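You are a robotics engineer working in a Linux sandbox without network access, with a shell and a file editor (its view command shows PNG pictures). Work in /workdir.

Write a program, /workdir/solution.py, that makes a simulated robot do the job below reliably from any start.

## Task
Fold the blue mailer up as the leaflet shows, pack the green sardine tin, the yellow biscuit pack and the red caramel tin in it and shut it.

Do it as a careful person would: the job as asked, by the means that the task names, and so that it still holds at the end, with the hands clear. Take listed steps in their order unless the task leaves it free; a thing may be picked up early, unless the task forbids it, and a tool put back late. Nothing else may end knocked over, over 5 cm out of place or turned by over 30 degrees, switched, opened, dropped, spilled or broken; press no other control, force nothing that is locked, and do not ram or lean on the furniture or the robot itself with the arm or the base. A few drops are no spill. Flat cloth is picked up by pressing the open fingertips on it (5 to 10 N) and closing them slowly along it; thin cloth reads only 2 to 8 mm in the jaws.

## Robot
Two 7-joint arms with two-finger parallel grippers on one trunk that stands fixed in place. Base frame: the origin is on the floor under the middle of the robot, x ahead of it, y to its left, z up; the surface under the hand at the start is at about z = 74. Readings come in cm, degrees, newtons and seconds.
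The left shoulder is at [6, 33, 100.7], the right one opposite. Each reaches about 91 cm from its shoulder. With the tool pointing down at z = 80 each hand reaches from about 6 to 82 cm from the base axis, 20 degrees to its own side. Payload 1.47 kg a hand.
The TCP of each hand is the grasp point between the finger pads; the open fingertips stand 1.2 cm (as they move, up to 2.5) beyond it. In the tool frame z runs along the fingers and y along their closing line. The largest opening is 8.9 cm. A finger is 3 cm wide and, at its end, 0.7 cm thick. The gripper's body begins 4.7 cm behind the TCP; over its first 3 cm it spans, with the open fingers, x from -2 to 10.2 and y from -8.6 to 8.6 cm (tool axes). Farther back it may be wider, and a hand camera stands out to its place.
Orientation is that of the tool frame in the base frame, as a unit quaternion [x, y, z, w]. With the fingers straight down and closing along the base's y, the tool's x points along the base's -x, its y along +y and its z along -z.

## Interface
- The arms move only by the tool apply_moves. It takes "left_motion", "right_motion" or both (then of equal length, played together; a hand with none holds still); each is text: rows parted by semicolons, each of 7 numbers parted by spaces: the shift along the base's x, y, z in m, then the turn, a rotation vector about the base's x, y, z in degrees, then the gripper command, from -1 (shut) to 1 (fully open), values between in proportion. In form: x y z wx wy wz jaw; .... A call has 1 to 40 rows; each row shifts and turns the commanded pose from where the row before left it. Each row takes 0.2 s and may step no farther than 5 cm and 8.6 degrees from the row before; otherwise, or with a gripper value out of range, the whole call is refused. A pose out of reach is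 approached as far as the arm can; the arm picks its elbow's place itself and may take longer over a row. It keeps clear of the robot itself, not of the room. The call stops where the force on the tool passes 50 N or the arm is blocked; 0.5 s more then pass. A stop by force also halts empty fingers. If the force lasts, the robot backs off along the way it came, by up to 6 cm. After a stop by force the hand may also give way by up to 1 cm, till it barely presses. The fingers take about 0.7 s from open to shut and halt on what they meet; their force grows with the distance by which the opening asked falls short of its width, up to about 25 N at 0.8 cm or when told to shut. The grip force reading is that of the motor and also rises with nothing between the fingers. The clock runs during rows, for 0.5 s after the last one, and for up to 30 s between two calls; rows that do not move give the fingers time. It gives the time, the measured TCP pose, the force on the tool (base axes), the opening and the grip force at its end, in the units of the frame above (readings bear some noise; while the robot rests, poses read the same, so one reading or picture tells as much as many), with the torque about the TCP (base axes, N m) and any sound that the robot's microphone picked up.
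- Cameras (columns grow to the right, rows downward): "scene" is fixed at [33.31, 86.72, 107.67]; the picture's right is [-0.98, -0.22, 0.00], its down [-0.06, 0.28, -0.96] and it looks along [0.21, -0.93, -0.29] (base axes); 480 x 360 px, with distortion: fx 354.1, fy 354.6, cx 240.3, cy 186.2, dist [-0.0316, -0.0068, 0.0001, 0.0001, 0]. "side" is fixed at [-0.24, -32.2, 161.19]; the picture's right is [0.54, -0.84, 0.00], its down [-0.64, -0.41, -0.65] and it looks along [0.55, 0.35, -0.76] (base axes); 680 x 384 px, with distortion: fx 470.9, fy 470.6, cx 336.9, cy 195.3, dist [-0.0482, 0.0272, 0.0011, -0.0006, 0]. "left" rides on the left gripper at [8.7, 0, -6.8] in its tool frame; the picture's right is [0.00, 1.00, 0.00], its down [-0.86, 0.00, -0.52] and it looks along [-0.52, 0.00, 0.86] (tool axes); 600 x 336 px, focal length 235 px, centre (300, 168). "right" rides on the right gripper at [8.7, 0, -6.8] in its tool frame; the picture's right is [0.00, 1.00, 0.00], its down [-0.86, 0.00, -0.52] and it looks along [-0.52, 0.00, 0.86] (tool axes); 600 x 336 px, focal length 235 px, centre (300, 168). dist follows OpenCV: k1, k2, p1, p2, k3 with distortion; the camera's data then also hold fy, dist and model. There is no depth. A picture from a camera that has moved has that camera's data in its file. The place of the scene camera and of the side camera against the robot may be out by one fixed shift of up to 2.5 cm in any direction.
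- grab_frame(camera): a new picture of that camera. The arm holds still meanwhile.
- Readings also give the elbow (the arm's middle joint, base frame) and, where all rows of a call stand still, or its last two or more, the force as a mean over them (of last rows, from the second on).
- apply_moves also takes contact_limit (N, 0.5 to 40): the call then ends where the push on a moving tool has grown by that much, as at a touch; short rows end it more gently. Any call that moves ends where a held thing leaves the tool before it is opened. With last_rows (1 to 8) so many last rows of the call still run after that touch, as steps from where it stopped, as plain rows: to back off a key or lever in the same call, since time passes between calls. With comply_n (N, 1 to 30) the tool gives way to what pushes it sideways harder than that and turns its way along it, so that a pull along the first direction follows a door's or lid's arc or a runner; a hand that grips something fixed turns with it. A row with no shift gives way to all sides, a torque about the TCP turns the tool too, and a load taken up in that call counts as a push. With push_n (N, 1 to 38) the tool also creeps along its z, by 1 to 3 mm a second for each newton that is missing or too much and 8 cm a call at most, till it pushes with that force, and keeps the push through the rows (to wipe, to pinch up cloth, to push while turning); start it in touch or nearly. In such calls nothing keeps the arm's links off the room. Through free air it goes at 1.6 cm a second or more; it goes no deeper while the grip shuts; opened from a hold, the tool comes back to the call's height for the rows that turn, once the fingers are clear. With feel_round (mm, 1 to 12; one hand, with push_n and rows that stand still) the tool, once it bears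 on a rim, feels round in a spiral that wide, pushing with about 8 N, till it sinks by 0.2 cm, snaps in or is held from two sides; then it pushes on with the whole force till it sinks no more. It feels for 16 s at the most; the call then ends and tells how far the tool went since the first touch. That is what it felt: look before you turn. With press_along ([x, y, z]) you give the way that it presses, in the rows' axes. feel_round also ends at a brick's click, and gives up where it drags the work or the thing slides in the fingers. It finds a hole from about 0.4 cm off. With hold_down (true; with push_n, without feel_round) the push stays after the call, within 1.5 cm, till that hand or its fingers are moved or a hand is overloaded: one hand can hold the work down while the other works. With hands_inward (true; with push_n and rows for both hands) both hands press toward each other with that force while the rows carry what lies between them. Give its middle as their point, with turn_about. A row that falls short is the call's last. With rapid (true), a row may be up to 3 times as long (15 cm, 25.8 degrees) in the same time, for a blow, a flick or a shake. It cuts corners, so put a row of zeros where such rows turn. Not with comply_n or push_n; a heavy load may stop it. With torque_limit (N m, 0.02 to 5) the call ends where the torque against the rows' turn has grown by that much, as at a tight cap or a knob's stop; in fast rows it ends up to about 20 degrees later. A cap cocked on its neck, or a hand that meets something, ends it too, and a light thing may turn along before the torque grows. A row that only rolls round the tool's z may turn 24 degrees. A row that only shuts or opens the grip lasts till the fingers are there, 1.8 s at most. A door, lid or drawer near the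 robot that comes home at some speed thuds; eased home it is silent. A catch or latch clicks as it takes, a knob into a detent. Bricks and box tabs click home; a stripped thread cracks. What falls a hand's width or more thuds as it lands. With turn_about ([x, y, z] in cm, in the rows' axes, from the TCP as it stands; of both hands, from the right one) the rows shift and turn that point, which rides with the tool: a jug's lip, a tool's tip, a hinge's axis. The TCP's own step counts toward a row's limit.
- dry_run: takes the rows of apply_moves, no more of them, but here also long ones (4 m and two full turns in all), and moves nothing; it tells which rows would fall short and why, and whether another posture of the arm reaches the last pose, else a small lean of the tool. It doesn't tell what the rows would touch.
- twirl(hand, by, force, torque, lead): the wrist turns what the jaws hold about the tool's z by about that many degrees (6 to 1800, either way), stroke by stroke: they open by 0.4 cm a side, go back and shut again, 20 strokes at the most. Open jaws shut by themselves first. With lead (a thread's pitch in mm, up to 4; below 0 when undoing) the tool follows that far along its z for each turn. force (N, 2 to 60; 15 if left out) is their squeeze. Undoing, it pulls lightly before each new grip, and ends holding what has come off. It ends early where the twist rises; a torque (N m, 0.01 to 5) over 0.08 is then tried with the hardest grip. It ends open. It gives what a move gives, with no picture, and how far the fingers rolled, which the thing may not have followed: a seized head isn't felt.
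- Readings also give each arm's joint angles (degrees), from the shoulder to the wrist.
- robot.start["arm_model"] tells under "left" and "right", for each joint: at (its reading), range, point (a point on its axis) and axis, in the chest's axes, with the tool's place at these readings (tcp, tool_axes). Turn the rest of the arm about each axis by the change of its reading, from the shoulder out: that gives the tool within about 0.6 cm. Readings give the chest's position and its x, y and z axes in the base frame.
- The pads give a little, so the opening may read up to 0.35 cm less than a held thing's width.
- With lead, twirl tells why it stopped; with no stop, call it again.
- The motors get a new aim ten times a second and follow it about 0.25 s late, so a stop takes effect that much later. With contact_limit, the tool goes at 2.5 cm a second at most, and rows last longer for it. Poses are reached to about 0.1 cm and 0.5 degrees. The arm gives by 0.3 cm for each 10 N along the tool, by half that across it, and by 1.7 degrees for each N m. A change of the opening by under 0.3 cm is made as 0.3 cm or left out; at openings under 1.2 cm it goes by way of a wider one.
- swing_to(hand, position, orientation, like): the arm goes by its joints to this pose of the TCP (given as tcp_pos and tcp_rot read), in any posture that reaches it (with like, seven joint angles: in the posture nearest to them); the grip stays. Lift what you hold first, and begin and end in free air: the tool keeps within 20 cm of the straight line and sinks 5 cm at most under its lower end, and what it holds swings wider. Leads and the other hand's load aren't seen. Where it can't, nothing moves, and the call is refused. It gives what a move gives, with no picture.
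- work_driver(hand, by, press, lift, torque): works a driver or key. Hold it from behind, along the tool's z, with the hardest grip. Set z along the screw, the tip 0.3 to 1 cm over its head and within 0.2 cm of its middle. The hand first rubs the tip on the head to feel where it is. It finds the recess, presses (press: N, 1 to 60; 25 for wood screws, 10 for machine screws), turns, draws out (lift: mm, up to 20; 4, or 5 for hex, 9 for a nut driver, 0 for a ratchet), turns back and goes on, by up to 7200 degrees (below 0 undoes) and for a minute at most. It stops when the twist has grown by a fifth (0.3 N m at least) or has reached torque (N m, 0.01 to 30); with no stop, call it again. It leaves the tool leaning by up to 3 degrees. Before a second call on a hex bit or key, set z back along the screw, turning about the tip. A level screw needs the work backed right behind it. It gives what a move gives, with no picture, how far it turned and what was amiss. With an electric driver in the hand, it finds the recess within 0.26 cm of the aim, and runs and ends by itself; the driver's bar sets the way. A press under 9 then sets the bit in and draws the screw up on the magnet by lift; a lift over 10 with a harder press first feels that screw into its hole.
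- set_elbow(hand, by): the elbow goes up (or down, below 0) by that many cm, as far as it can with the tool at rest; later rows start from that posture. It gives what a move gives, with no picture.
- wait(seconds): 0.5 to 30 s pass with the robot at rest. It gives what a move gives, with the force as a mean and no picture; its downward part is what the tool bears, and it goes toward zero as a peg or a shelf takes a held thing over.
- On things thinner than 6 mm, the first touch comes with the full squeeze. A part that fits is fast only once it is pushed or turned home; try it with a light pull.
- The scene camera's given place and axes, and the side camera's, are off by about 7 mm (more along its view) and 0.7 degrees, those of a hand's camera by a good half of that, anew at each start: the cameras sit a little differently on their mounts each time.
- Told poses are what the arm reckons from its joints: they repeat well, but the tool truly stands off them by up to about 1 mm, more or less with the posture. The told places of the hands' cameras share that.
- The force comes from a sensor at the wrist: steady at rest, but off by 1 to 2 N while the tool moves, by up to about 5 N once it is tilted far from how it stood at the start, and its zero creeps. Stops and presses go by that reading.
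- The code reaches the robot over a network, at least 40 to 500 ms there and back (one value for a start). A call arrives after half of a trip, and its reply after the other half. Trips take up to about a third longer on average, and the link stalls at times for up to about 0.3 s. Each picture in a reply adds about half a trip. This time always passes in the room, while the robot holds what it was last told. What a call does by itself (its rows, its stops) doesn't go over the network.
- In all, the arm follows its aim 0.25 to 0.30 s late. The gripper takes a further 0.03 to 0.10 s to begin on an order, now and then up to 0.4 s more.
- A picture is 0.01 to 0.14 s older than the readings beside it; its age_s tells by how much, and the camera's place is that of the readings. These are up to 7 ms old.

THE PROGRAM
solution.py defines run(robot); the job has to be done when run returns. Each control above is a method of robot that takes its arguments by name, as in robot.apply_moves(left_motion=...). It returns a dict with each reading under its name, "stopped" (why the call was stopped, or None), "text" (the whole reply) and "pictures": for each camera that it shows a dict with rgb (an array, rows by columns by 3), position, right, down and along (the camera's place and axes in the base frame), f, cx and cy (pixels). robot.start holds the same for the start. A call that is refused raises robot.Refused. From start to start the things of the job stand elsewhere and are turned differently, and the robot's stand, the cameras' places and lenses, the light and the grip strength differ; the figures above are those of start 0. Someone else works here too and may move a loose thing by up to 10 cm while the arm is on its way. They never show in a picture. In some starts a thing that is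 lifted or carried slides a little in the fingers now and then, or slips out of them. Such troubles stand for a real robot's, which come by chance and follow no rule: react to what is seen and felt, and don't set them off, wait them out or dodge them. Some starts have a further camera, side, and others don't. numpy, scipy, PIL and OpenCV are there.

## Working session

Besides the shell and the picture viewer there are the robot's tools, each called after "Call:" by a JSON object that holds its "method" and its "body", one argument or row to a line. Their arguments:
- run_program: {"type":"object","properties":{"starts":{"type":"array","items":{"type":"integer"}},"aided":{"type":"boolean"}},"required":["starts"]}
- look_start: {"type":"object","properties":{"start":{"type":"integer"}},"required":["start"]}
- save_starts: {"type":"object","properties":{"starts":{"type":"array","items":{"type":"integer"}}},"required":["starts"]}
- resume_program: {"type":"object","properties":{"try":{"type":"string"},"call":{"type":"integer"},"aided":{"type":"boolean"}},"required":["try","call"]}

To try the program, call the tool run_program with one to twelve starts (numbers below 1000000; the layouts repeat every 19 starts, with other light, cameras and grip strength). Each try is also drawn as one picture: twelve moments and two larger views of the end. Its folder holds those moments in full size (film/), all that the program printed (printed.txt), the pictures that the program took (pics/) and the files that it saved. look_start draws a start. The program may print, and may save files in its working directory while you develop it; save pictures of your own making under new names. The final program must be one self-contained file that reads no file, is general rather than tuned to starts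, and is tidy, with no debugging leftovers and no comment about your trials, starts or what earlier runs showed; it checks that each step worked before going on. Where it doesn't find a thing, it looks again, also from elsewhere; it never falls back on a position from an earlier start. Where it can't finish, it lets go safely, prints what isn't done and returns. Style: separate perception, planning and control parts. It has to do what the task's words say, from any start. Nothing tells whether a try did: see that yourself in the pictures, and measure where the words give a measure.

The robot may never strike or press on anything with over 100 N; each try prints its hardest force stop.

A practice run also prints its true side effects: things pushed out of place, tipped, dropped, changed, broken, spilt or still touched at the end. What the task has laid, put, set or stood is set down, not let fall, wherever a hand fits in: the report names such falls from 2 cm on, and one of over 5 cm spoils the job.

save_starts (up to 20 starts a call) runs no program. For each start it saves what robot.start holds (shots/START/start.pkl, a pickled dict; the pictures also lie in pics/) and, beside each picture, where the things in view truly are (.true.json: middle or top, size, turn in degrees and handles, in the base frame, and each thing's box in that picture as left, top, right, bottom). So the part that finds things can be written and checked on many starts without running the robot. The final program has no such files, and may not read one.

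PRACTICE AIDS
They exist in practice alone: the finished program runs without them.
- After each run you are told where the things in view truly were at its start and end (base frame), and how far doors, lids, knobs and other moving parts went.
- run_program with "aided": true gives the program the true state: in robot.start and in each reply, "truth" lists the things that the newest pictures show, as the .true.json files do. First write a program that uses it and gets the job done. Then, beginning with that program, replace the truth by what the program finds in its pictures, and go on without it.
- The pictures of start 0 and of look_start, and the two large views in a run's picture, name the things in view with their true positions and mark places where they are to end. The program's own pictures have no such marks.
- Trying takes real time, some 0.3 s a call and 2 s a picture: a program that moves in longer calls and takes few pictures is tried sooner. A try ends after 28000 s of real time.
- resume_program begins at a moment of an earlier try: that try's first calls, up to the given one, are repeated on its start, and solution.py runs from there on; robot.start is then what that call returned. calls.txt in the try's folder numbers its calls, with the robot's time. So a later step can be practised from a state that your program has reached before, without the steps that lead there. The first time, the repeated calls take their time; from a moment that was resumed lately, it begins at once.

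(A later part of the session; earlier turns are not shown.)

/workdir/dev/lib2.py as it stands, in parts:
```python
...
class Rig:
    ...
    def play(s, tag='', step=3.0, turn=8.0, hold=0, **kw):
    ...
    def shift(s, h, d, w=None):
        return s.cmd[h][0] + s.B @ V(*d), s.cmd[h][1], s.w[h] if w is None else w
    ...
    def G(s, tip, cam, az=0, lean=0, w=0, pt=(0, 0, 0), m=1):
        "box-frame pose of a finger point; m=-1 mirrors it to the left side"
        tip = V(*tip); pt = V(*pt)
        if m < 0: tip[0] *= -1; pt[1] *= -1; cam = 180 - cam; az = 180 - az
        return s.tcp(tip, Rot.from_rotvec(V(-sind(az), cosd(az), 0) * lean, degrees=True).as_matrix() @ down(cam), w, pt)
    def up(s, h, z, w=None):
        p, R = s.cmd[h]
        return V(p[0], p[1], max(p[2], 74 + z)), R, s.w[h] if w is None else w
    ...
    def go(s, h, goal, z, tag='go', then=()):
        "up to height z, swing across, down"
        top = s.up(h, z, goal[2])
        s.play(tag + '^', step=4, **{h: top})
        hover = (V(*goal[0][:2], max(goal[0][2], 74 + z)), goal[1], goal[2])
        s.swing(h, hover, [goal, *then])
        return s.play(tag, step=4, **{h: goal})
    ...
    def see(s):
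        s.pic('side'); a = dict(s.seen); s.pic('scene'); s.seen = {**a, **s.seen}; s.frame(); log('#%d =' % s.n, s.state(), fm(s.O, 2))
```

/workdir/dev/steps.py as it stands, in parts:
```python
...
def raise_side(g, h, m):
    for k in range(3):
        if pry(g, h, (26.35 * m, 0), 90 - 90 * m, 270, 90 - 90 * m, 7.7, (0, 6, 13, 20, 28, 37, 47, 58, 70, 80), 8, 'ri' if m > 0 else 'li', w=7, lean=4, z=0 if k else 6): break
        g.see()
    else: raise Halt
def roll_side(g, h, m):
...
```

```bash
cd /workdir; ls; cat X; cat L; cat dev/lib2.py
```

```text
L
X
dev
geo_truth.py
ls_truth.py
pics
runs
shots
solution.py
start0
#!/bin/bash
cat /workdir/dev/lib2.py /workdir/dev/steps.py - > /workdir/solution.py
#!/bin/bash
cat $(ls -d /workdir/runs/* | tail -1)/log.txt | sed 's/the force on the tool changed by as much as was asked; the commanded pose now lies on the row.s line, as far along as the tool got/TOUCH/; s/  */ /g' | cut -c1-${1:-330}
import numpy as np, cv2, pickle, time, json
from scipy.spatial.transform import Rotation as Rot

def rz(d): return Rot.from_euler('z', d, degrees=True).as_matrix()
def ry(d): return Rot.from_euler('y', d, degrees=True).as_matrix()
def rx(d): return Rot.from_euler('x', d, degrees=True).as_matrix()
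def V(*a): return np.array(a, float)
def unit(v): return np.asarray(v, float) / np.linalg.norm(v)
def sind(a): return np.sin(np.radians(a))
def cosd(a): return np.cos(np.radians(a))
DOWN = np.diag([-1., 1., -1.])
HANDS = ('left', 'right')
def tipz(w): return -2.99 + np.sqrt(5.5 ** 2 - (w / 2 - .9) ** 2)
def down(cam):
    "tool straight down, camera side at this azimuth"
    return rz(cam - 180) @ DOWN
def fm(v, n=1): return '(' + ','.join(('%.*f' % (n, x)).replace('0.', '.') if abs(x) < 1 else '%.*f' % (n, x) for x in v) + ')'
LOG = open('log.txt', 'w')
def log(*a):
    print(*a, file=LOG); LOG.flush()
SHORT = {'front wall':'F','back wall':'B','left front ear':'lfe','right front ear':'rfe','left back ear':'lbe','right back ear':'rbe','left outer wall':'lo','left wall top':'lt','left inner wall':'li','right outer wall':'ro','right wall top':'rt','right inner wall':'ri','lid':'L','tuck flap':'T','left lid wing':'lw','right lid wing':'rw'}


class ArmModel:
    """Forward and inverse kinematics of one arm from the screw axes that the robot reports."""

    def __init__(self, start, hand):
        model = start['arm_model'][hand]
        chest = np.array(start['chest position'], float)
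        self.at = np.radians(model['at'])
        self.limits = np.radians(model['range'])
        self.points = np.array(model['point'], float) + chest
        self.axes = np.array([unit(a) for a in model['axis']])
        self.tcp = np.array(model['tcp'], float) + chest
        self.tool = Rot.from_matrix(np.array(model['tool_axes'], float).T).as_matrix()

    def forward(self, q):
        """Tool position and rotation, and each joint's point and axis, at joint angles q (radians)."""
        turns = Rot.from_rotvec(self.axes * (q - self.at)[:, None]).as_matrix()
        R, t = np.eye(3), np.zeros(3)
        points, axes = np.empty((7, 3)), np.empty((7, 3))
        for i in range(7):
            points[i], axes[i] = R @ self.points[i] + t, R @ self.axes[i]
            R = R @ turns[i]
            t = points[i] - R @ self.points[i]
        return R @ self.tcp + t, R @ self.tool, points, axes

    def solve(self, q, p, R, rounds=12):
        """Joint angles near q that give the pose, and what is left of the error (cm)."""
        for _ in range(rounds):
            here, turned, points, axes = self.forward(q)
            error = np.r_[p - here, 20 * Rot.from_matrix(R @ turned.T).as_rotvec()]
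            if np.linalg.norm(error) < 0.05:
                break
            J = np.c_[np.cross(axes, here - points), 20 * axes].T
            q = q + J.T @ np.linalg.solve(J @ J.T + 2 * np.eye(6), error)
        return q, np.linalg.norm(error)

    def follow(self, q, poses):
        """Joint angles at the end of a path, and the least margin to a joint's end on the way (degrees)."""
        margin = 180.0
        for p, R in poses:
            q, error = self.solve(q, p, R)
            room = np.degrees(np.minimum(q - self.limits[:, 0], self.limits[:, 1] - q).min())
            margin = min(margin, room, 180.0 if error < 0.3 else -10 * error)
        return q, margin

class Halt(Exception): pass
def run(robot):
    try: main(robot)
    except Halt: log('HALT')

class Rig:
    def __init__(s, robot, n=0):
        s.robot = robot; s.last = robot.start; s.n = n; s.T = {}; s.lenient = False; s.stale = set(HANDS)
        s.cmd = {h: s.pose(h) for h in HANDS}
        s.w = {h: s.last[h + '_grip_width'] for h in HANDS}
        s.note(robot.start)
        st = robot.start if 'arm_model' in robot.start else pickle.load(open('/workdir/shots/0/start.pkl', 'rb'))
        s.arm = {h: ArmModel(st, h) for h in HANDS}
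        s.frame()
    def note(s, r):
        s.seen = {t['name']: t for t in r.get('truth', [])}
        s.T.update(s.seen)
    def frame(s):
        P, Q = [], []
        for n, q in (('back wall', (0, 6.65)), ('front wall', (0, -6.65)), ('right outer wall', (10.82, 0)), ('left outer wall', (-10.82, 0))):
            if 'blue mailer ' + n in s.seen: P.append(s.seen['blue mailer ' + n]['pivot'][:2]); Q.append(q)
        m = s.seen.get('blue mailer')
        if m: P.append(m['centre'][:2]); Q.append((0, 0))
        if not P: log('  no frame'); s.O = getattr(s, 'O', V(*s.T['blue mailer']['centre'][:2], 74.) if 'blue mailer' in s.T else V(40, 10, 74)); s.B = getattr(s, 'B', rz(-90)); return
        p = np.array(P) @ [1, 1j]; q = np.array(Q) @ [1, 1j]
        e = ((p - p.mean()) * np.conj(q - q.mean())).sum()
        for n, sg in (('back wall', 1), ('front wall', -1), ('right outer wall', 1j), ('left outer wall', -1j)):
            if 'blue mailer ' + n in s.seen: e += 30 * sg * (np.array(s.seen['blue mailer ' + n]['axis'][:2]) @ [1, 1j])
        if m: e += 30 * np.exp(1j * np.radians(m['yaw']))
        e /= abs(e); o = p.mean() - e * q.mean()
        s.O = V(o.real, o.imag, 74.0); s.B = rz(np.degrees(np.angle(e)))
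    def pose(s, h):
        return np.array(s.last[h + '_tcp_pos'], float), Rot.from_quat(s.last[h + '_tcp_rot']).as_matrix()
    def state(s):
        a = ' '.join('%s=%.0f' % (v, s.seen['blue mailer ' + k]['now']) for k, v in SHORT.items() if 'blue mailer ' + k in s.seen and abs(s.seen['blue mailer ' + k]['now']) > .5)
        m = s.seen.get('blue mailer')
        b = ' box=%s y%.0f t%.0f' % (fm(m['centre']), m['yaw'], m['tilt']) if m else ''
        old, s.oldb = getattr(s, 'oldb', ''), b
        return a + (b if b != old else '')
    def report(s, tag, hands):
        t = ''
        for h in hands:
            p, R = s.pose(h)
            t += ' %s:%s e%s f%s' % (h[0], fm(s.tip(h), 1), fm(s.B.T @ (p - s.cmd[h][0]), 2), fm(s.B.T @ s.last[h + '_force'], 1))
        for h in HANDS:
            if h not in hands and np.linalg.norm(s.last[h + '_force']) > 2: t += ' %s:f%s' % (h[0], fm(s.B.T @ s.last[h + '_force'], 0))
        extra = [l for l in s.last['text'].split('\n') if not any(l.startswith(k) for k in ('clock', 'left_', 'right_', 'chest', 'left joints', 'right joints', 'truth', 'stops so far'))]
        if tag.startswith('touch'): extra = [l for l in extra if 'as much as was asked' not in l]
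        if tag.endswith('^') and not extra: return
        log('#%d %s t=%.0f%s | %s %s' % (s.n, tag, s.last['clock'], t, s.state(), extra or ''))
    def tcp(s, tip, R, w, pt=(0, 0, 0)):
        "box-frame fingertip pose -> base TCP pose"
        R = s.B @ R
        return s.O + s.B @ np.asarray(tip, float) - R @ (V(0, 0, tipz(w)) + pt), R, w
    def rows(s, h, way, step, turn):
        out = []; p0, R0 = s.cmd[h]
        for (p, R, w), n in zip(way, step):
            rv = Rot.from_matrix(R @ R0.T).as_rotvec(degrees=True)
            out += [' '.join('%.6f' % v for v in [*((p - p0) / n / 100), *(rv / n), np.clip(w / 8.87 * 2 - 1, -1, 1)])] * n
            p0, R0 = p, R
        return out
    def play(s, tag='', step=3.0, turn=8.0, hold=0, **kw):
        ways = {h: kw.pop(h) for h in HANDS if h in kw}
        ways = {h: (w if isinstance(w, list) else [w]) for h, w in ways.items()}
        m = max(len(w) for w in ways.values())
        ways = {h: w + [w[-1]] * (m - len(w) + hold) for h, w in ways.items()}
        ns = np.ones(m + hold, int)
        for h, way in ways.items():
            p0, R0 = s.cmd[h]
            for i, (p, R, w) in enumerate(way):
                ns[i] = max(ns[i], np.ceil(np.linalg.norm(p - p0) / step - 1e-6), np.ceil(np.degrees(Rot.from_matrix(R @ R0.T).magnitude()) / turn - 1e-6))
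                p0, R0 = p, R
        rows = {h: s.rows(h, w, ns, turn) for h, w in ways.items()}
        for i in range(0, ns.sum(), 40):
            s.last = s.robot.apply_moves(**{h + '_motion': ';'.join(r[i:i + 40]) for h, r in rows.items()}, **kw); s.n += 1
            s.note(s.last)
            if s.last['stopped']: break
        for h, w in ways.items():
            s.cmd[h] = w[-1][:2]; s.w[h] = w[-1][2]
        s.report(tag, ways)
        if 'short by' in s.last['text'] and not s.lenient: raise Halt
        for h in ways:
            if s.last['stopped'] or 'short' in s.last['text'] or (h in s.stale and np.linalg.norm(s.last[h + '_force']) < 2):
                s.cmd[h] = s.pose(h); s.stale.discard(h)
            if 'push_n' in kw:
                p, R = s.pose(h); s.cmd[h] = (p - np.array(s.last[h + '_force']) * V(.06, .06, .03), s.cmd[h][1]); s.stale.add(h)
        return s.last
    def shift(s, h, d, w=None):
        return s.cmd[h][0] + s.B @ V(*d), s.cmd[h][1], s.w[h] if w is None else w
    def ang(s, k):
        return s.T['blue mailer ' + {v: k for k, v in SHORT.items()}[k]]['now']
    def tip(s, h, pt=(0, 0, 0)):
        p, R = s.pose(h)
        return s.B.T @ (p + R @ (V(0, 0, tipz(s.last[h + '_grip_width'])) + pt) - s.O)
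    def pic(s, cam):
        r = s.robot.grab_frame(camera=cam); s.n += 1; s.note(r)
        c = r['pictures'][cam]
        cv2.imwrite('p%03d_%s.png' % (s.n, cam), c['rgb'][..., ::-1])
        pickle.dump(dict({k: v for k, v in c.items() if k != 'rgb'}, truth=s.seen), open('p%03d_%s.pkl' % (s.n, cam), 'wb'))
        return c
    def yaw_to(s, h, tip, cam, w, via):
        "travel with the tool down, camera azimuth (box frame) going from via to cam without wrapping"
        p0 = s.cmd[h][0]; p1 = s.tcp(tip, down(cam), w)[0]
        return [(p0 + (p1 - p0) * k / 6, s.B @ down(via + (cam - via) * k / 6), w) for k in range(1, 7)]
    def route(s, h, goal, lift=0):
        "waypoints to goal, rolling about the tool's z whichever way the wrist allows"
        p0, R0 = s.cmd[h]; p1, R1, w = goal
        z0, z1 = R0[:, 2], R1[:, 2]
        ax = np.cross(z0, z1); sw = ax / (np.linalg.norm(ax) + 1e-9) * np.arctan2(np.linalg.norm(ax), z0 @ z1)
        D = (Rot.from_rotvec(sw).as_matrix() @ R0).T @ R1
        roll = np.degrees(np.arctan2(D[1, 0], D[0, 0]))
        best = None
        for r in (roll, roll - 360 * np.sign(roll)):
            n = int(max(1, np.ceil(np.hypot(r, np.degrees(np.linalg.norm(sw))) / 7.9), np.ceil(np.linalg.norm(p1 - p0) / 3)))
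            way = [(p0 + (p1 - p0) * t + V(0, 0, lift * np.sin(np.pi * t)), Rot.from_rotvec(sw * t).as_matrix() @ R0 @ rz(r * t), w) for t in np.arange(1, n + 1) / n]
            q, m = s.arm[h].follow(np.radians(s.last[h + '_joint angles']), [x[:2] for x in way[1::2] + way[-1:]])
            sc = min(m, 20) - abs(r) / 1000
            if best is None or sc > best[0]: best = sc, way, q, m
        s.pred = np.degrees(best[2]).round()
        if best[3] < 5: log('   route margin', h, round(best[3], 1), s.pred)
        return best[1]

    def G(s, tip, cam, az=0, lean=0, w=0, pt=(0, 0, 0), m=1):
        "box-frame pose of a finger point; m=-1 mirrors it to the left side"
        tip = V(*tip); pt = V(*pt)
        if m < 0: tip[0] *= -1; pt[1] *= -1; cam = 180 - cam; az = 180 - az
        return s.tcp(tip, Rot.from_rotvec(V(-sind(az), cosd(az), 0) * lean, degrees=True).as_matrix() @ down(cam), w, pt)
    def up(s, h, z, w=None):
        p, R = s.cmd[h]
        return V(p[0], p[1], max(p[2], 74 + z)), R, s.w[h] if w is None else w
    def posture(s, h, poses):
        arm = s.arm[h]; p, R = poses[0][:2]; side = 1 if h == 'left' else -1
        d = p - 25 * R[:, 2] - arm.points[0]; az = np.arctan2(d[1], d[0]); best = None
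        dense = [poses[0][:2]]
        for p1, R1, *_ in poses[1:]:
            p0, R0 = dense[-1]; rv = Rot.from_matrix(R1 @ R0.T).as_rotvec()
            n = int(max(1, np.ceil(np.linalg.norm(p1 - p0) / 5), np.ceil(np.linalg.norm(rv) / .3)))
            dense += [(p0 + (p1 - p0) * t, Rot.from_rotvec(rv * t).as_matrix() @ R0) for t in np.arange(1, n + 1) / n]
        for bias in (0, 30, -30):
            q = np.r_[az, np.radians([10, 0, 100, 0, 70, 0])]
            here, R0 = arm.forward(q)[:2]
            z0, z1 = R0[:, 2], R[:, 2]; ax = np.cross(z0, z1); sw = ax / (np.linalg.norm(ax) + 1e-9) * np.arctan2(np.linalg.norm(ax), z0 @ z1)
            for t in (.25, .5, .75, 1, 1):
                q[2] = np.radians(bias * side)
                q, e = arm.solve(q, here + (p - here) * t, Rot.from_rotvec(sw * t).as_matrix() @ R0)
            D = arm.forward(q)[1].T @ R
            roll = np.arctan2(D[1, 0], D[0, 0]) * np.sign(arm.forward(q)[3][6] @ z1)
            q[6] = (q[6] + roll + np.pi) % (2 * np.pi) - np.pi
            q, e = arm.solve(q, p, R)
            m = arm.follow(q, dense)[1]
            sc = min(m, 15) - abs(bias) / 10
            if best is None or sc > best[0]: best = sc, q, m
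            if m > 15: break
        if best[2] < 8: log('   margin', h, round(best[2], 1), np.degrees(best[1]).round())
        return np.degrees(best[1])
    def go(s, h, goal, z, tag='go', then=()):
        "up to height z, swing across, down"
        top = s.up(h, z, goal[2])
        s.play(tag + '^', step=4, **{h: top})
        hover = (V(*goal[0][:2], max(goal[0][2], 74 + z)), goal[1], goal[2])
        s.swing(h, hover, [goal, *then])
        return s.play(tag, step=4, **{h: goal})
    def travel(s, h, goal, z, tag='travel^', via=()):
        "up to height z, straight across, down"
        way = [s.up(h, z)]
        for v in via: way.append((s.O + s.B @ V(*v), way[-1][1], s.w[h]))
        keep = s.cmd[h]; s.cmd[h] = way[-1][:2]
        way += s.route(h, (V(*goal[0][:2], max(goal[0][2], 74 + z)), goal[1], goal[2])) + [goal]
        s.cmd[h] = keep
        return s.play(tag, step=4, **{h: way})
    def swing(s, h, pose, then=()):
        q = s.posture(h, [pose, *then])
        s.last = s.robot.swing_to(hand=h, position=pose[0].tolist(), orientation=Rot.from_matrix(pose[1]).as_quat().tolist(), like=q.tolist()); s.n += 1
        s.cmd[h] = pose[:2]; s.stale.discard(h)
        log('#%d swing %s %s' % (s.n, h[0], np.round(s.last[h + '_joint angles']).astype(int).tolist()), s.last['stopped'] or '')
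    def press(s, h, n=20, lean=(0, 0, 0)):
        "lean: sideways force (box frame) that the blank is to put on the hand"
        s.play('touch^', contact_limit=4, step=.4, **{h: s.shift(h, (0, 0, -2.5))})
        kw = dict(push_n=n, hold_down=True, press_along=[0, 0, -1])
        back = s.B.T @ unit((s.arm[h].points[0] - s.cmd[h][0]) * V(1, 1, 0))
        s.play('press^', hold=3, step=.15, **kw, **{h: s.shift(h, back * .02 * n)})
        f = (s.B.T @ s.last[h + '_force'] - lean) * V(1, 1, 0)
        s.play('ease', hold=3, step=.2, **kw, **{h: s.shift(h, f * .065)})
        if s.last['stopped']: raise Halt
    def see(s):
        s.pic('side'); a = dict(s.seen); s.pic('scene'); s.seen = {**a, **s.seen}; s.frame(); log('#%d =' % s.n, s.state(), fm(s.O, 2))
```

```bash
cd /workdir; cat dev/steps.py; tail -30 solution.py; ls dev runs
```

```text
def yaw_of(g): return np.degrees(np.arctan2(g.B[1, 0], g.B[0, 0]))
def swivel(g, by):
    "left finger pushes the left panel's edge"
    sg = np.sign(by); h = 'left'
    start = V(-23.3, sg * 8.0, 0); pivot = V(14.5, 6, 0)
    g.go(h, g.G(start + V(0, 0, 1.2), 0), 6)
    g.play('touch', contact_limit=3, step=.3, left=g.shift(h, (0, 0, -2.5)))
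    z = g.tip(h)[2] + .03
    c = V(-23.3, sg * 6.85, z)
    g.play('swivel', step=1, left=[g.G(c, 0)] + [g.G(pivot + rz(a) @ (c - pivot), a) for a in np.linspace(0, by, 8)[1:]])
    g.play('up', left=g.up(h, 8))

def drag(g, h, x, y):
    d = V(x, y, 74) - g.O
    g.go(h, g.G((0, 4, 1.5), 0), 6)
    g.play('touch', contact_limit=4, step=.4, **{h: g.shift(h, (0, 0, -2.5))})
    p, R = g.cmd[h]
    g.play('drag', push_n=14, press_along=[0, 0, -1], step=.7, **{h: [(p, R, 0)] * 3 + [(p + d + unit(d) * .6, R, 0)]})
    g.play('up', **{h: g.up(h, 10)})

def hinge_pt(theta, r, off):
    "outward distance from the hinge and height of a point r along a panel and off behind its mid-plane"
    return r * cosd(theta) + off * sind(theta), .15 + r * sind(theta) - off * cosd(theta)



def turn_about(axis, deg): return Rot.from_rotvec(V(*axis) * deg, degrees=True).as_matrix()
def force(g, h): return g.B.T @ np.array(g.last[h + '_force'])
def park(g, h):
    s = 1 if h == 'left' else -1
    g.play('park^', step=4, **{h: g.up(h, 16)})
    g.swing(h, (V(38, 50 * s if s > 0 else -22, 100), DOWN @ rz(180), g.w[h]))

def pry(g, h, edge, az, cam, hinge_az, r, angles, push, name, w=8.87, gap=.7, lean=3, z=10):
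    "pad against the panel's edge at 'edge' (X,Y); az: outward normal of the edge; r: distance to the hinge"
    out = V(cosd(az), sind(az), 0); e = V(*edge, 0); rad = V(cosd(hinge_az), sind(hinge_az), 0)
    pt = V(0, w / 2 * np.sign(down(cam)[:, 1] @ out), 0)
    if z: g.travel(h, g.G(e + gap * out + V(0, 0, .8), cam, az, lean, w, pt), z)
    else: g.play('go^', **{h: g.G(e + gap * out + V(0, 0, .8), cam, az, lean, w, pt)})
    zero = force(g, h)
    g.play('touch^', contact_limit=3, step=.3, **{h: g.shift(h, (0, 0, -2))})
    z0 = g.tip(h, pt)[2]; give = push / 11; s = ''; ok = True; met = False
    for th in angles:
        T = turn_about(np.cross(rad, V(0, 0, 1)), th)
        g.play('^', step=.3, **{h: g.G(e - r * rad + T @ (r * rad - give * out) + V(0, 0, z0 + .03 * push * min(1, th / 6)), cam, az, lean, w, pt)})
        f = T.T @ (force(g, h) - zero); A = f @ out
        s += ' %d:%.0f A%.1f N%.1f' % (th, g.ang(name), A, -f[2])
        if met and A < .25 * push: ok = False; break
        met = met or A > .4 * push
        if met: give += np.clip((push - A) / 11, -.3, .3) * (th > 0)
    g.play('off', **{h: g.shift(h, T @ out * (give + .8) + out * .7)})
    log('  pry', name, 'z0 %.2f give %.2f' % (z0, give), s)
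    return ok and met

def fold_front(g):
    h = 'left'; X = -6.5
    g.go('right', g.G((0, 0, 1.5), 90, 0, 35), 10); g.press('right', 28, (0, 6, 0))
    g.see()
    for k in range(3):
        if pry(g, h, (X, -14.15), 270, 180, 270, 7.5, (0, 4, 8, 12, 16, 20, 25, 30, 35), 11, 'F', z=0 if k else 10): break
        g.see()
    else: raise Halt
    g.see()
    def edge(th, over, r, w, lean=20):
        d, z = hinge_pt(th, r, .15)
        return g.G((X, -6.65 - d, z), 180, 270, lean, w, (0, -w / 2, -over))
    g.play('under^', left=[g.G((X, -15.3, 3), 180, 270, 20, 5, (0, -2.5, 0)), g.G((X, -15.2, .45), 180, 270, 20, 5, (0, -2.5, 0))])
    g.play('sweep', step=1, left=[edge(th, .6 + (th - 8) / 32, 7.15, 5 - (th - 8) / 25) for th in range(8, 71, 5)])
    if g.ang('F') < 50: raise Halt
    g.play('grip', step=.5, hold=2, left=[pinch_front(g, 70, 1.5), pinch_front(g, 70)])
    park(g, 'right')
def pinch_front(g, th, w=0, X=-6.5):
    d, z = hinge_pt(th, 4.8, 0)
    return g.G((X, -6.65 - d, z), 180, 270, 90 - th, w)

def carry(g, h, x, y, yaw=-90):
    "moves the blank by the held wall"
    p, R = g.cmd[h]; O1 = V(x, y, 74); d = (yaw - yaw_of(g) + 180) % 360 - 180
    way = [(g.O + (O1 - g.O) * t + rz(d * t) @ (p - g.O) + V(0, 0, .15), rz(d * t) @ R, g.w[h]) for t in (0, .25, .5, .75, 1)]
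    way.append((way[-1][0] - V(0, 0, .15),) + way[-1][1:])
    g.O = O1; g.B = rz(yaw)
    g.play('carry', step=1.5, turn=4, **{h: way})

def axes(z, y):
    z = unit(z); y = unit(y - (y @ z) * z)
    return np.c_[np.cross(y, z), y, z]
def lid_push(g, th, X=-12.6, side=-1):
    u, n, l = V(0, cosd(th), sind(th)), V(0, -sind(th), cosd(th)), V(-1, 0, 0)
    e, a, w = np.interp(th, (0, 60), (36, 0)), np.interp(th, (0, 80), (0, 28)), np.interp(th, (20, 70), (8.87, 1.6))
    R = axes(-(cosd(e) * (cosd(a) * l + sind(a) * u) + sind(e) * n), side * n)
    return g.tcp(V(X, 6.65, .15) + 16.5 * u + np.interp(th, (0, 30), (.8, -.15)) * n, R, w, (0, -side * w / 2, 0))
def pry_back(g):
    h = 'left'
    g.go('right', g.G((3, 0, 1.5), 180, 0, 25), 12); g.press('right', 20)
    g.see()
    for k in range(3):
        if pry(g, h, (-12, 25.85), 108.4, 18.4, 90, 19.2, (0, 3, 7, 12, 18, 25, 33, 42), 6, 'B', z=0 if k else 14): break
        g.see()
    else: raise Halt
def sweep_back(g, side=-1, top=146):
    h = 'left'; g.see()
    at = lambda th, X=-12.6: lid_push(g, th, X, side)
    g.go(h, at(0, -22), 20, 'go^', then=[at(th) for th in range(0, 141, 20)])
    g.play('in', step=1.5, left=at(0))
    g.play('sweep', step=2, left=[at(th) for th in range(6, 85, 6)])
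    if g.ang('B') < 50: raise Halt
    g.play('back', step=2, left=[at(th) for th in range(78, 29, -6)])
    g.go('right', g.G((22.5, 0, 1.5), 0, w=8.87), 14); g.press('right', 25)
    g.see()
    g.play('over', step=2, left=[at(th) for th in np.linspace(30, top, 19)[1:]])
    g.robot.wait(seconds=15); g.n += 1
    g.play('back', step=2, left=[at(th) for th in np.linspace(top, 80, 11)[1:]])
    g.play('out', left=[at(80, -24)])

def hold_front(g, h, X, cam):
    g.go(h, g.G((X, -7.4, 10), cam, w=5), 14, 'go^')
    g.play('down^', **{h: g.G((X, -7.4, 4.6), cam, w=5)})
    g.play('pinch', hold=2, **{h: [g.G((X, -6.65, 4.6), cam, w=2.5), g.G((X, -6.65, 4.6), cam, w=0)]})
def bear(g, h, n=10):
    g.play('bear', hold=4, push_n=n, hold_down=True, press_along=[0, 0, -1], **{h: g.shift(h, (0, 0, 0))})

def ear_pose(g, m, k, al, rho, z=1.7, off=0):
    "m: +1 right, -1 left; k: +1 back, -1 front"
    t, n = V(cosd(al), -k * sind(al), 0), V(sind(al), k * cosd(al), 0)
    c = V(10.5, k * (6.65 + (.5 if k > 0 else 0)), z) + rho * t + n * (.15 + off + .37 * abs(n[0]) + 1.6 * abs(n[1]))
    return g.G(c, 270, 0, 55, 0, m=m)
def fold_ears(g, h, m, top=142):
    for k in (-1, 1):
        arc = [ear_pose(g, m, k, al, np.interp(al, (80, 135), (4.3, 4.9))) for al in np.linspace(0, top, 13)]
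        if k < 0: g.go(h, ear_pose(g, m, k, 0, 4.3, off=2), 12, 'go^', then=arc)
        else: g.play('round^', **{h: [g.G((19.5, 0, 2.5), 270, 0, 55, m=m), ear_pose(g, m, k, 0, 9, 2.5, 2), ear_pose(g, m, k, 0, 4.3, off=2)]})
        g.play('ear', step=1.2, **{h: arc})
        g.robot.wait(seconds=3); g.n += 1
        g.play('out', step=1.5, **{h: [arc[-3], arc[-5], g.G((15, k * 2, 2), 270, 0, 55, m=m)]})

def wall_pose(g, m, a, bc, r, lean, w):
    "leading fingertip on the inner wall's outer face"
    psi = a + bc; u = lambda d: V(cosd(d), 0, sind(d))
    n = u(psi - 90)
    P = V(10.82, 0, .15) + 7.51 * u(a) + .69 * u(a + bc / 2) + r * u(psi) + .15 * n
    lead = u(180 - lean)
    sg = np.sign(down(270)[0, 1]) * -1
    return g.G(P, 270, 0, lean, w, (0, sg * (w / 2 + (.65 if lead @ n < 0 else 0)), 0), m=m)
def raise_side(g, h, m):
    for k in range(3):
        if pry(g, h, (26.35 * m, 0), 90 - 90 * m, 270, 90 - 90 * m, 7.7, (0, 6, 13, 20, 28, 37, 47, 58, 70, 80), 8, 'ri' if m > 0 else 'li', w=7, lean=4, z=0 if k else 6): break
        g.see()
    else: raise Halt
def roll_side(g, h, m):
    g.play('behind', **{h: [wall_pose(g, m, 0, 60, 11, 20, 5), wall_pose(g, m, 0, 30, 10.5, 45, 0), wall_pose(g, m, 0, 20, 8.5, 45, 0)]})
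    g.play('sweep', step=1.5, **{h: [wall_pose(g, m, a, min(45, 25 + a), 5.6, 45 - a / 6, min(8.87, a / 9)) for a in range(0, 91, 15)]})
    g.play('fold', step=1.2, **{h: [wall_pose(g, m, 91, bc, 5.6, np.interp(bc, (45, 90), (30, 20)), 8.87) for bc in range(60, 91, 15)]})
    for bcs in ((100, 110, 120), (130, 140, 150), (160, 170)):
        way = []
        for bc in bcs:
            r = np.interp(bc, (90, 150), (5.6, 4.4)); lean = np.interp(bc, (90, 140), (20, 0))
            w = min(8.87, (1.0 + r * sind(bc) + np.interp(bc, (90, 125), (1.8, 0))) / cosd(lean))
            way.append(wall_pose(g, m, 90, bc, r, lean, w))
        g.play('roll', step=1, hold=1, **{h: way})
    g.play('pinch', hold=3, **{h: g.G((10.47, 0, 3.2), 270, m=m)})
    n = u(psi - 90)
    P = V(10.82, 0, .15) + 7.51 * u(a) + .69 * u(a + bc / 2) + r * u(psi) + .15 * n
    lead = u(180 - lean)
    sg = np.sign(down(270)[0, 1]) * -1
    return g.G(P, 270, 0, lean, w, (0, sg * (w / 2 + (.65 if lead @ n < 0 else 0)), 0), m=m)
def raise_side(g, h, m):
    for k in range(3):
        if pry(g, h, (26.35 * m, 0), 90 - 90 * m, 270, 90 - 90 * m, 7.7, (0, 6, 13, 20, 28, 37, 47, 58, 70, 80), 8, 'ri' if m > 0 else 'li', w=7, lean=4, z=0 if k else 6): break
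        g.see()
    else: raise Halt
def roll_side(g, h, m):
    g.play('behind', **{h: [wall_pose(g, m, 0, 60, 11, 20, 5), wall_pose(g, m, 0, 30, 10.5, 45, 0), wall_pose(g, m, 0, 20, 8.5, 45, 0)]})
    g.play('sweep', step=1.5, **{h: [wall_pose(g, m, a, min(45, 25 + a), 5.6, 45 - a / 6, min(8.87, a / 9)) for a in range(0, 91, 15)]})
    g.play('fold', step=1.2, **{h: [wall_pose(g, m, 91, bc, 5.6, np.interp(bc, (45, 90), (30, 20)), 8.87) for bc in range(60, 91, 15)]})
    for bcs in ((100, 110, 120), (130, 140, 150), (160, 170)):
        way = []
        for bc in bcs:
            r = np.interp(bc, (90, 150), (5.6, 4.4)); lean = np.interp(bc, (90, 140), (20, 0))
            w = min(8.87, (1.0 + r * sind(bc) + np.interp(bc, (90, 125), (1.8, 0))) / cosd(lean))
            way.append(wall_pose(g, m, 90, bc, r, lean, w))
        g.play('roll', step=1, hold=1, **{h: way})
    g.play('pinch', hold=3, **{h: g.G((10.47, 0, 3.2), 270, m=m)})
def main(robot):
    g = Rig(robot, 128); g.see()
    raise_side(g, 'right', 1)
    g.see()
    roll_side(g, 'right', 1)
    g.play('open', hold=2, right=g.shift('right', (0, 0, 0), 4))
    g.play('up', right=g.up('right', 20))
    g.see()
dev:
kin.py
lib0.py
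lib1.py
lib2.py
rect.py
show.py
steps.py
topdown.py

runs:
002_start0
003_start13
004_start13
005_start13
006_start7
007_start7
008_start7
009_start7
010_start7
011_start7
012_start7
013_start7
014_start13
015_start13
016_start13
017_start7
018_start13
019_start13
020_start13
021_start6
022_start10
023_start10
024_start7
025_start7
026_start7
027_start7
028_start7
029_start7
030_start7
031_start7
032_start7
033_start7
034_start7
035_start7
036_start7
037_start7
```

View /workdir/pics/leaf2.png

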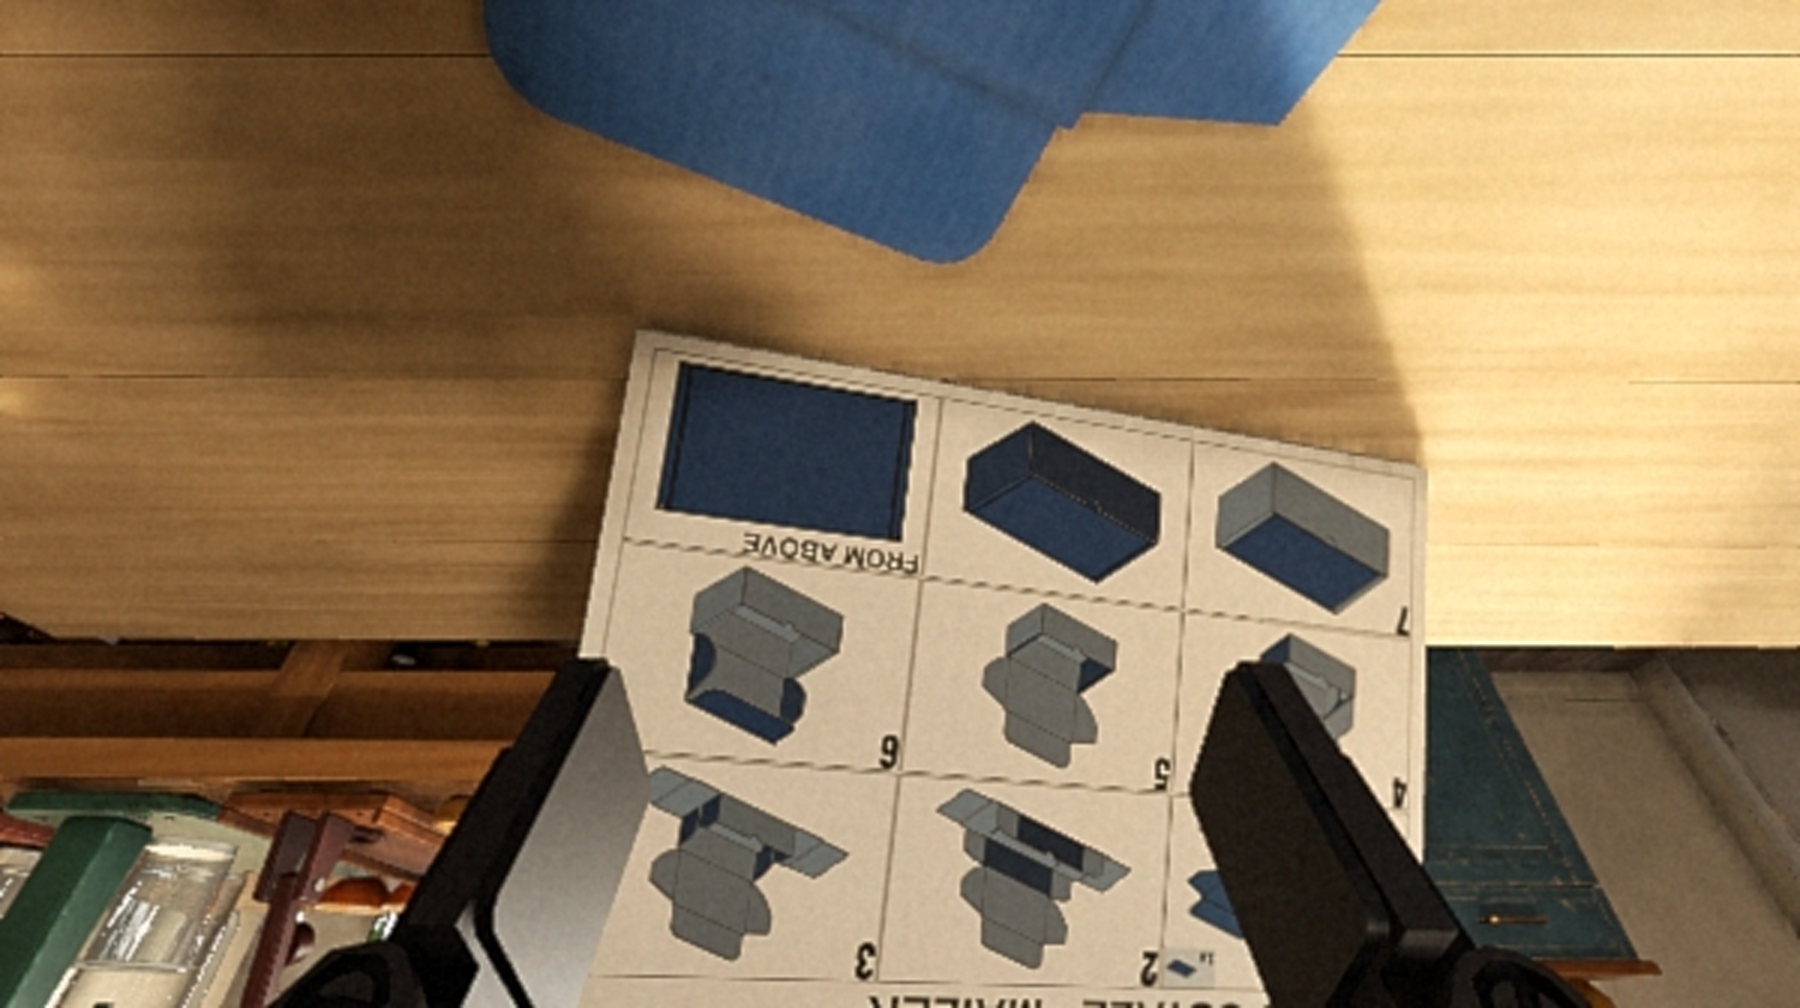

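```bash
cd /workdir; ls runs/037_start7 runs/036_start7; cat runs/037_start7/log.txt | cut -c1-300; cat runs/036_start7/log.txt | cut -c1-300
```

```text
runs/036_start7:
calls.txt
film
film.png
log.txt
p106_side.pkl
p106_side.png
p107_scene.pkl
p107_scene.png
p115_side.pkl
p115_side.png
p116_scene.pkl
p116_scene.png
p127_side.pkl
p127_side.png
p128_scene.pkl
p128_scene.png
p141_side.pkl
p141_side.png
p142_scene.pkl
p142_scene.png
p153_side.pkl
p153_side.png
p154_scene.pkl
p154_scene.png
p165_side.pkl
p165_side.png
p166_scene.pkl
p166_scene.png
pics
printed.txt
solution.py

runs/037_start7:
calls.txt
film
film.png
log.txt
p129_side.pkl
p129_side.png
p130_scene.pkl
p130_scene.png
pics
printed.txt
solution.py
#130 = F=90 B=72 lfe=-1 rfe=81 rbe=79 box=(44.0,24.5,74.2) y-92 t0 (44.04,24.50,74.00)
   route margin right -34.5 [ 65.  21. -24. 123.  19.  37. 209.]
#133 ^ t=276 r:(22.8,.1,.3) e(.63,.06,-.02) f(3.9,.0,.7) l:f(-3,-1,10) | F=90 B=72 lfe=-1 rfe=81 rbe=79 box=(44.1,24.6,74.2) y-92 t0 ['right hand out of reach, approached as far as the arm can: row 5 (row 5: joint 7 at its end (1 is at the shoulder); short by 0.4 cm and 1.0 degrees)']
HALT
#107 = F=82 B=75 rfe=-1 lw=2 box=(43.9,24.5,74.2) y-92 t0 (43.86,24.50,74.00)
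#109 swing l [2, -25, 2, 157, 2, 49, 91] 
#112 pinch t=231 l:(-6.0,-6.7,4.6) e(.01,-.03,.00) f(-.1,1.1,.1) r:f(0,-2,24) | F=90 B=67 lfe=-1 rfe=-1 
#113 bear t=233 l:(-6.0,-6.6,4.6) e(.01,.06,-.01) f(-.8,-3.0,9.7) r:f(-0,-3,24) | F=90 B=67 lfe=-1 rfe=-1 
#116 = F=90 B=67 lfe=-1 rfe=-1 (43.90,24.48,74.00)
#118 swing r [42, 4, 7, 142, 113, 34, 128] 
#120 ear t=246 r:(7.6,-2.3,1.7) e(-.03,-.00,.04) f(.5,-.1,.2) l:f(-1,-2,11) | F=90 B=67 lfe=-1 box=(44.1,24.5,74.2) y-92 t0 
#122 out t=252 r:(15.0,-2.0,2.1) e(.03,-.03,.05) f(-.8,-.4,.6) l:f(-2,-3,11) | F=90 B=67 lfe=-1 box=(44.0,24.5,74.2) y-92 t0 
#124 ear t=260 r:(7.7,2.9,1.7) e(.10,.03,-.01) f(-.4,-1.0,1.4) l:f(-2,-1,10) | F=90 B=73 lfe=-1 rbe=137 box=(44.1,24.5,74.2) y-92 t0 
#126 out t=267 r:(15.0,2.0,2.1) e(-.02,-.02,.08) f(-.4,-.0,.5) l:f(-1,-2,11) | F=90 B=72 lfe=-1 rbe=79 box=(44.0,24.5,74.2) y-92 t0 
#128 = F=90 B=72 lfe=-1 rbe=79 lw=12 (44.04,24.50,74.00)
#130 swing r [38, 14, 5, 119, 2, 45, -137] 
#140 off t=294 r:(20.8,-.1,9.2) e(.01,-.13,-.02) f(-.6,.1,.9) l:f(-2,-1,9) | F=90 B=72 lfe=-1 rbe=79 ri=-2 lw=12 box=(44.1,24.6,74.2) y-92 t0 
  pry ro z0 -0.08 give 0.98  0:0 A6.0 N-1.9 3:1 A4.0 N0.4 7:3 A5.2 N0.4 12:6 A3.4 N0.7 18:9 A2.6 N1.2 25:12 A3.0 N1.3 33:0 A-0.3 N0.1
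#142 = F=90 B=72 lfe=-1 rbe=79 ri=-1 lw=12 (44.06,24.60,74.00)
#152 off t=314 r:(20.8,-.0,9.2) e(-.02,-.02,-.01) f(-.2,.6,.6) l:f(-2,-1,11) | F=90 B=72 lfe=-1 rbe=79 ri=-1 
  pry ro z0 -0.09 give 0.74  0:0 A7.2 N-2.3 3:0 A3.8 N0.2 7:2 A4.2 N0.5 12:4 A4.1 N0.6 18:8 A4.1 N0.5 25:12 A3.4 N0.9 33:0 A0.6 N0.3
#154 = F=90 B=72 lfe=-1 rbe=79 ri=-1 (44.06,24.60,74.00)
#164 off t=334 r:(20.9,-.1,9.2) e(.08,-.08,-.02) f(-.0,.8,.6) l:f(-1,-0,10) | F=90 B=72 lfe=-1 rbe=79 ri=-2 box=(44.0,24.7,74.1) y-92 t0 
  pry ro z0 -0.09 give 0.98  0:0 A5.8 N-1.2 3:0 A4.2 N-0.1 7:2 A4.1 N0.3 12:5 A4.0 N0.3 18:9 A3.1 N0.6 25:12 A3.1 N0.9 33:0 A-0.1 N0.0
#166 = F=90 B=72 lfe=-1 rbe=79 ri=-2 box=(44.1,24.6,74.2) y-92 t0 (44.06,24.64,74.00)
HALT
```

```bash
cd /workdir; ./X <<'E'
def main(robot):
    g = Rig(robot, 128); g.see()
    g.go('right', g.G((24, 0, 5), 270, w=7), 8, 'go^')
    raise_side(g, 'right', 1)
    g.see()
    roll_side(g, 'right', 1)
    g.play('open', hold=2, right=g.shift('right', (0, 0, 0), 4))
    g.play('up', right=g.up('right', 20))
    g.see()
E
```

```text
(no output)
```

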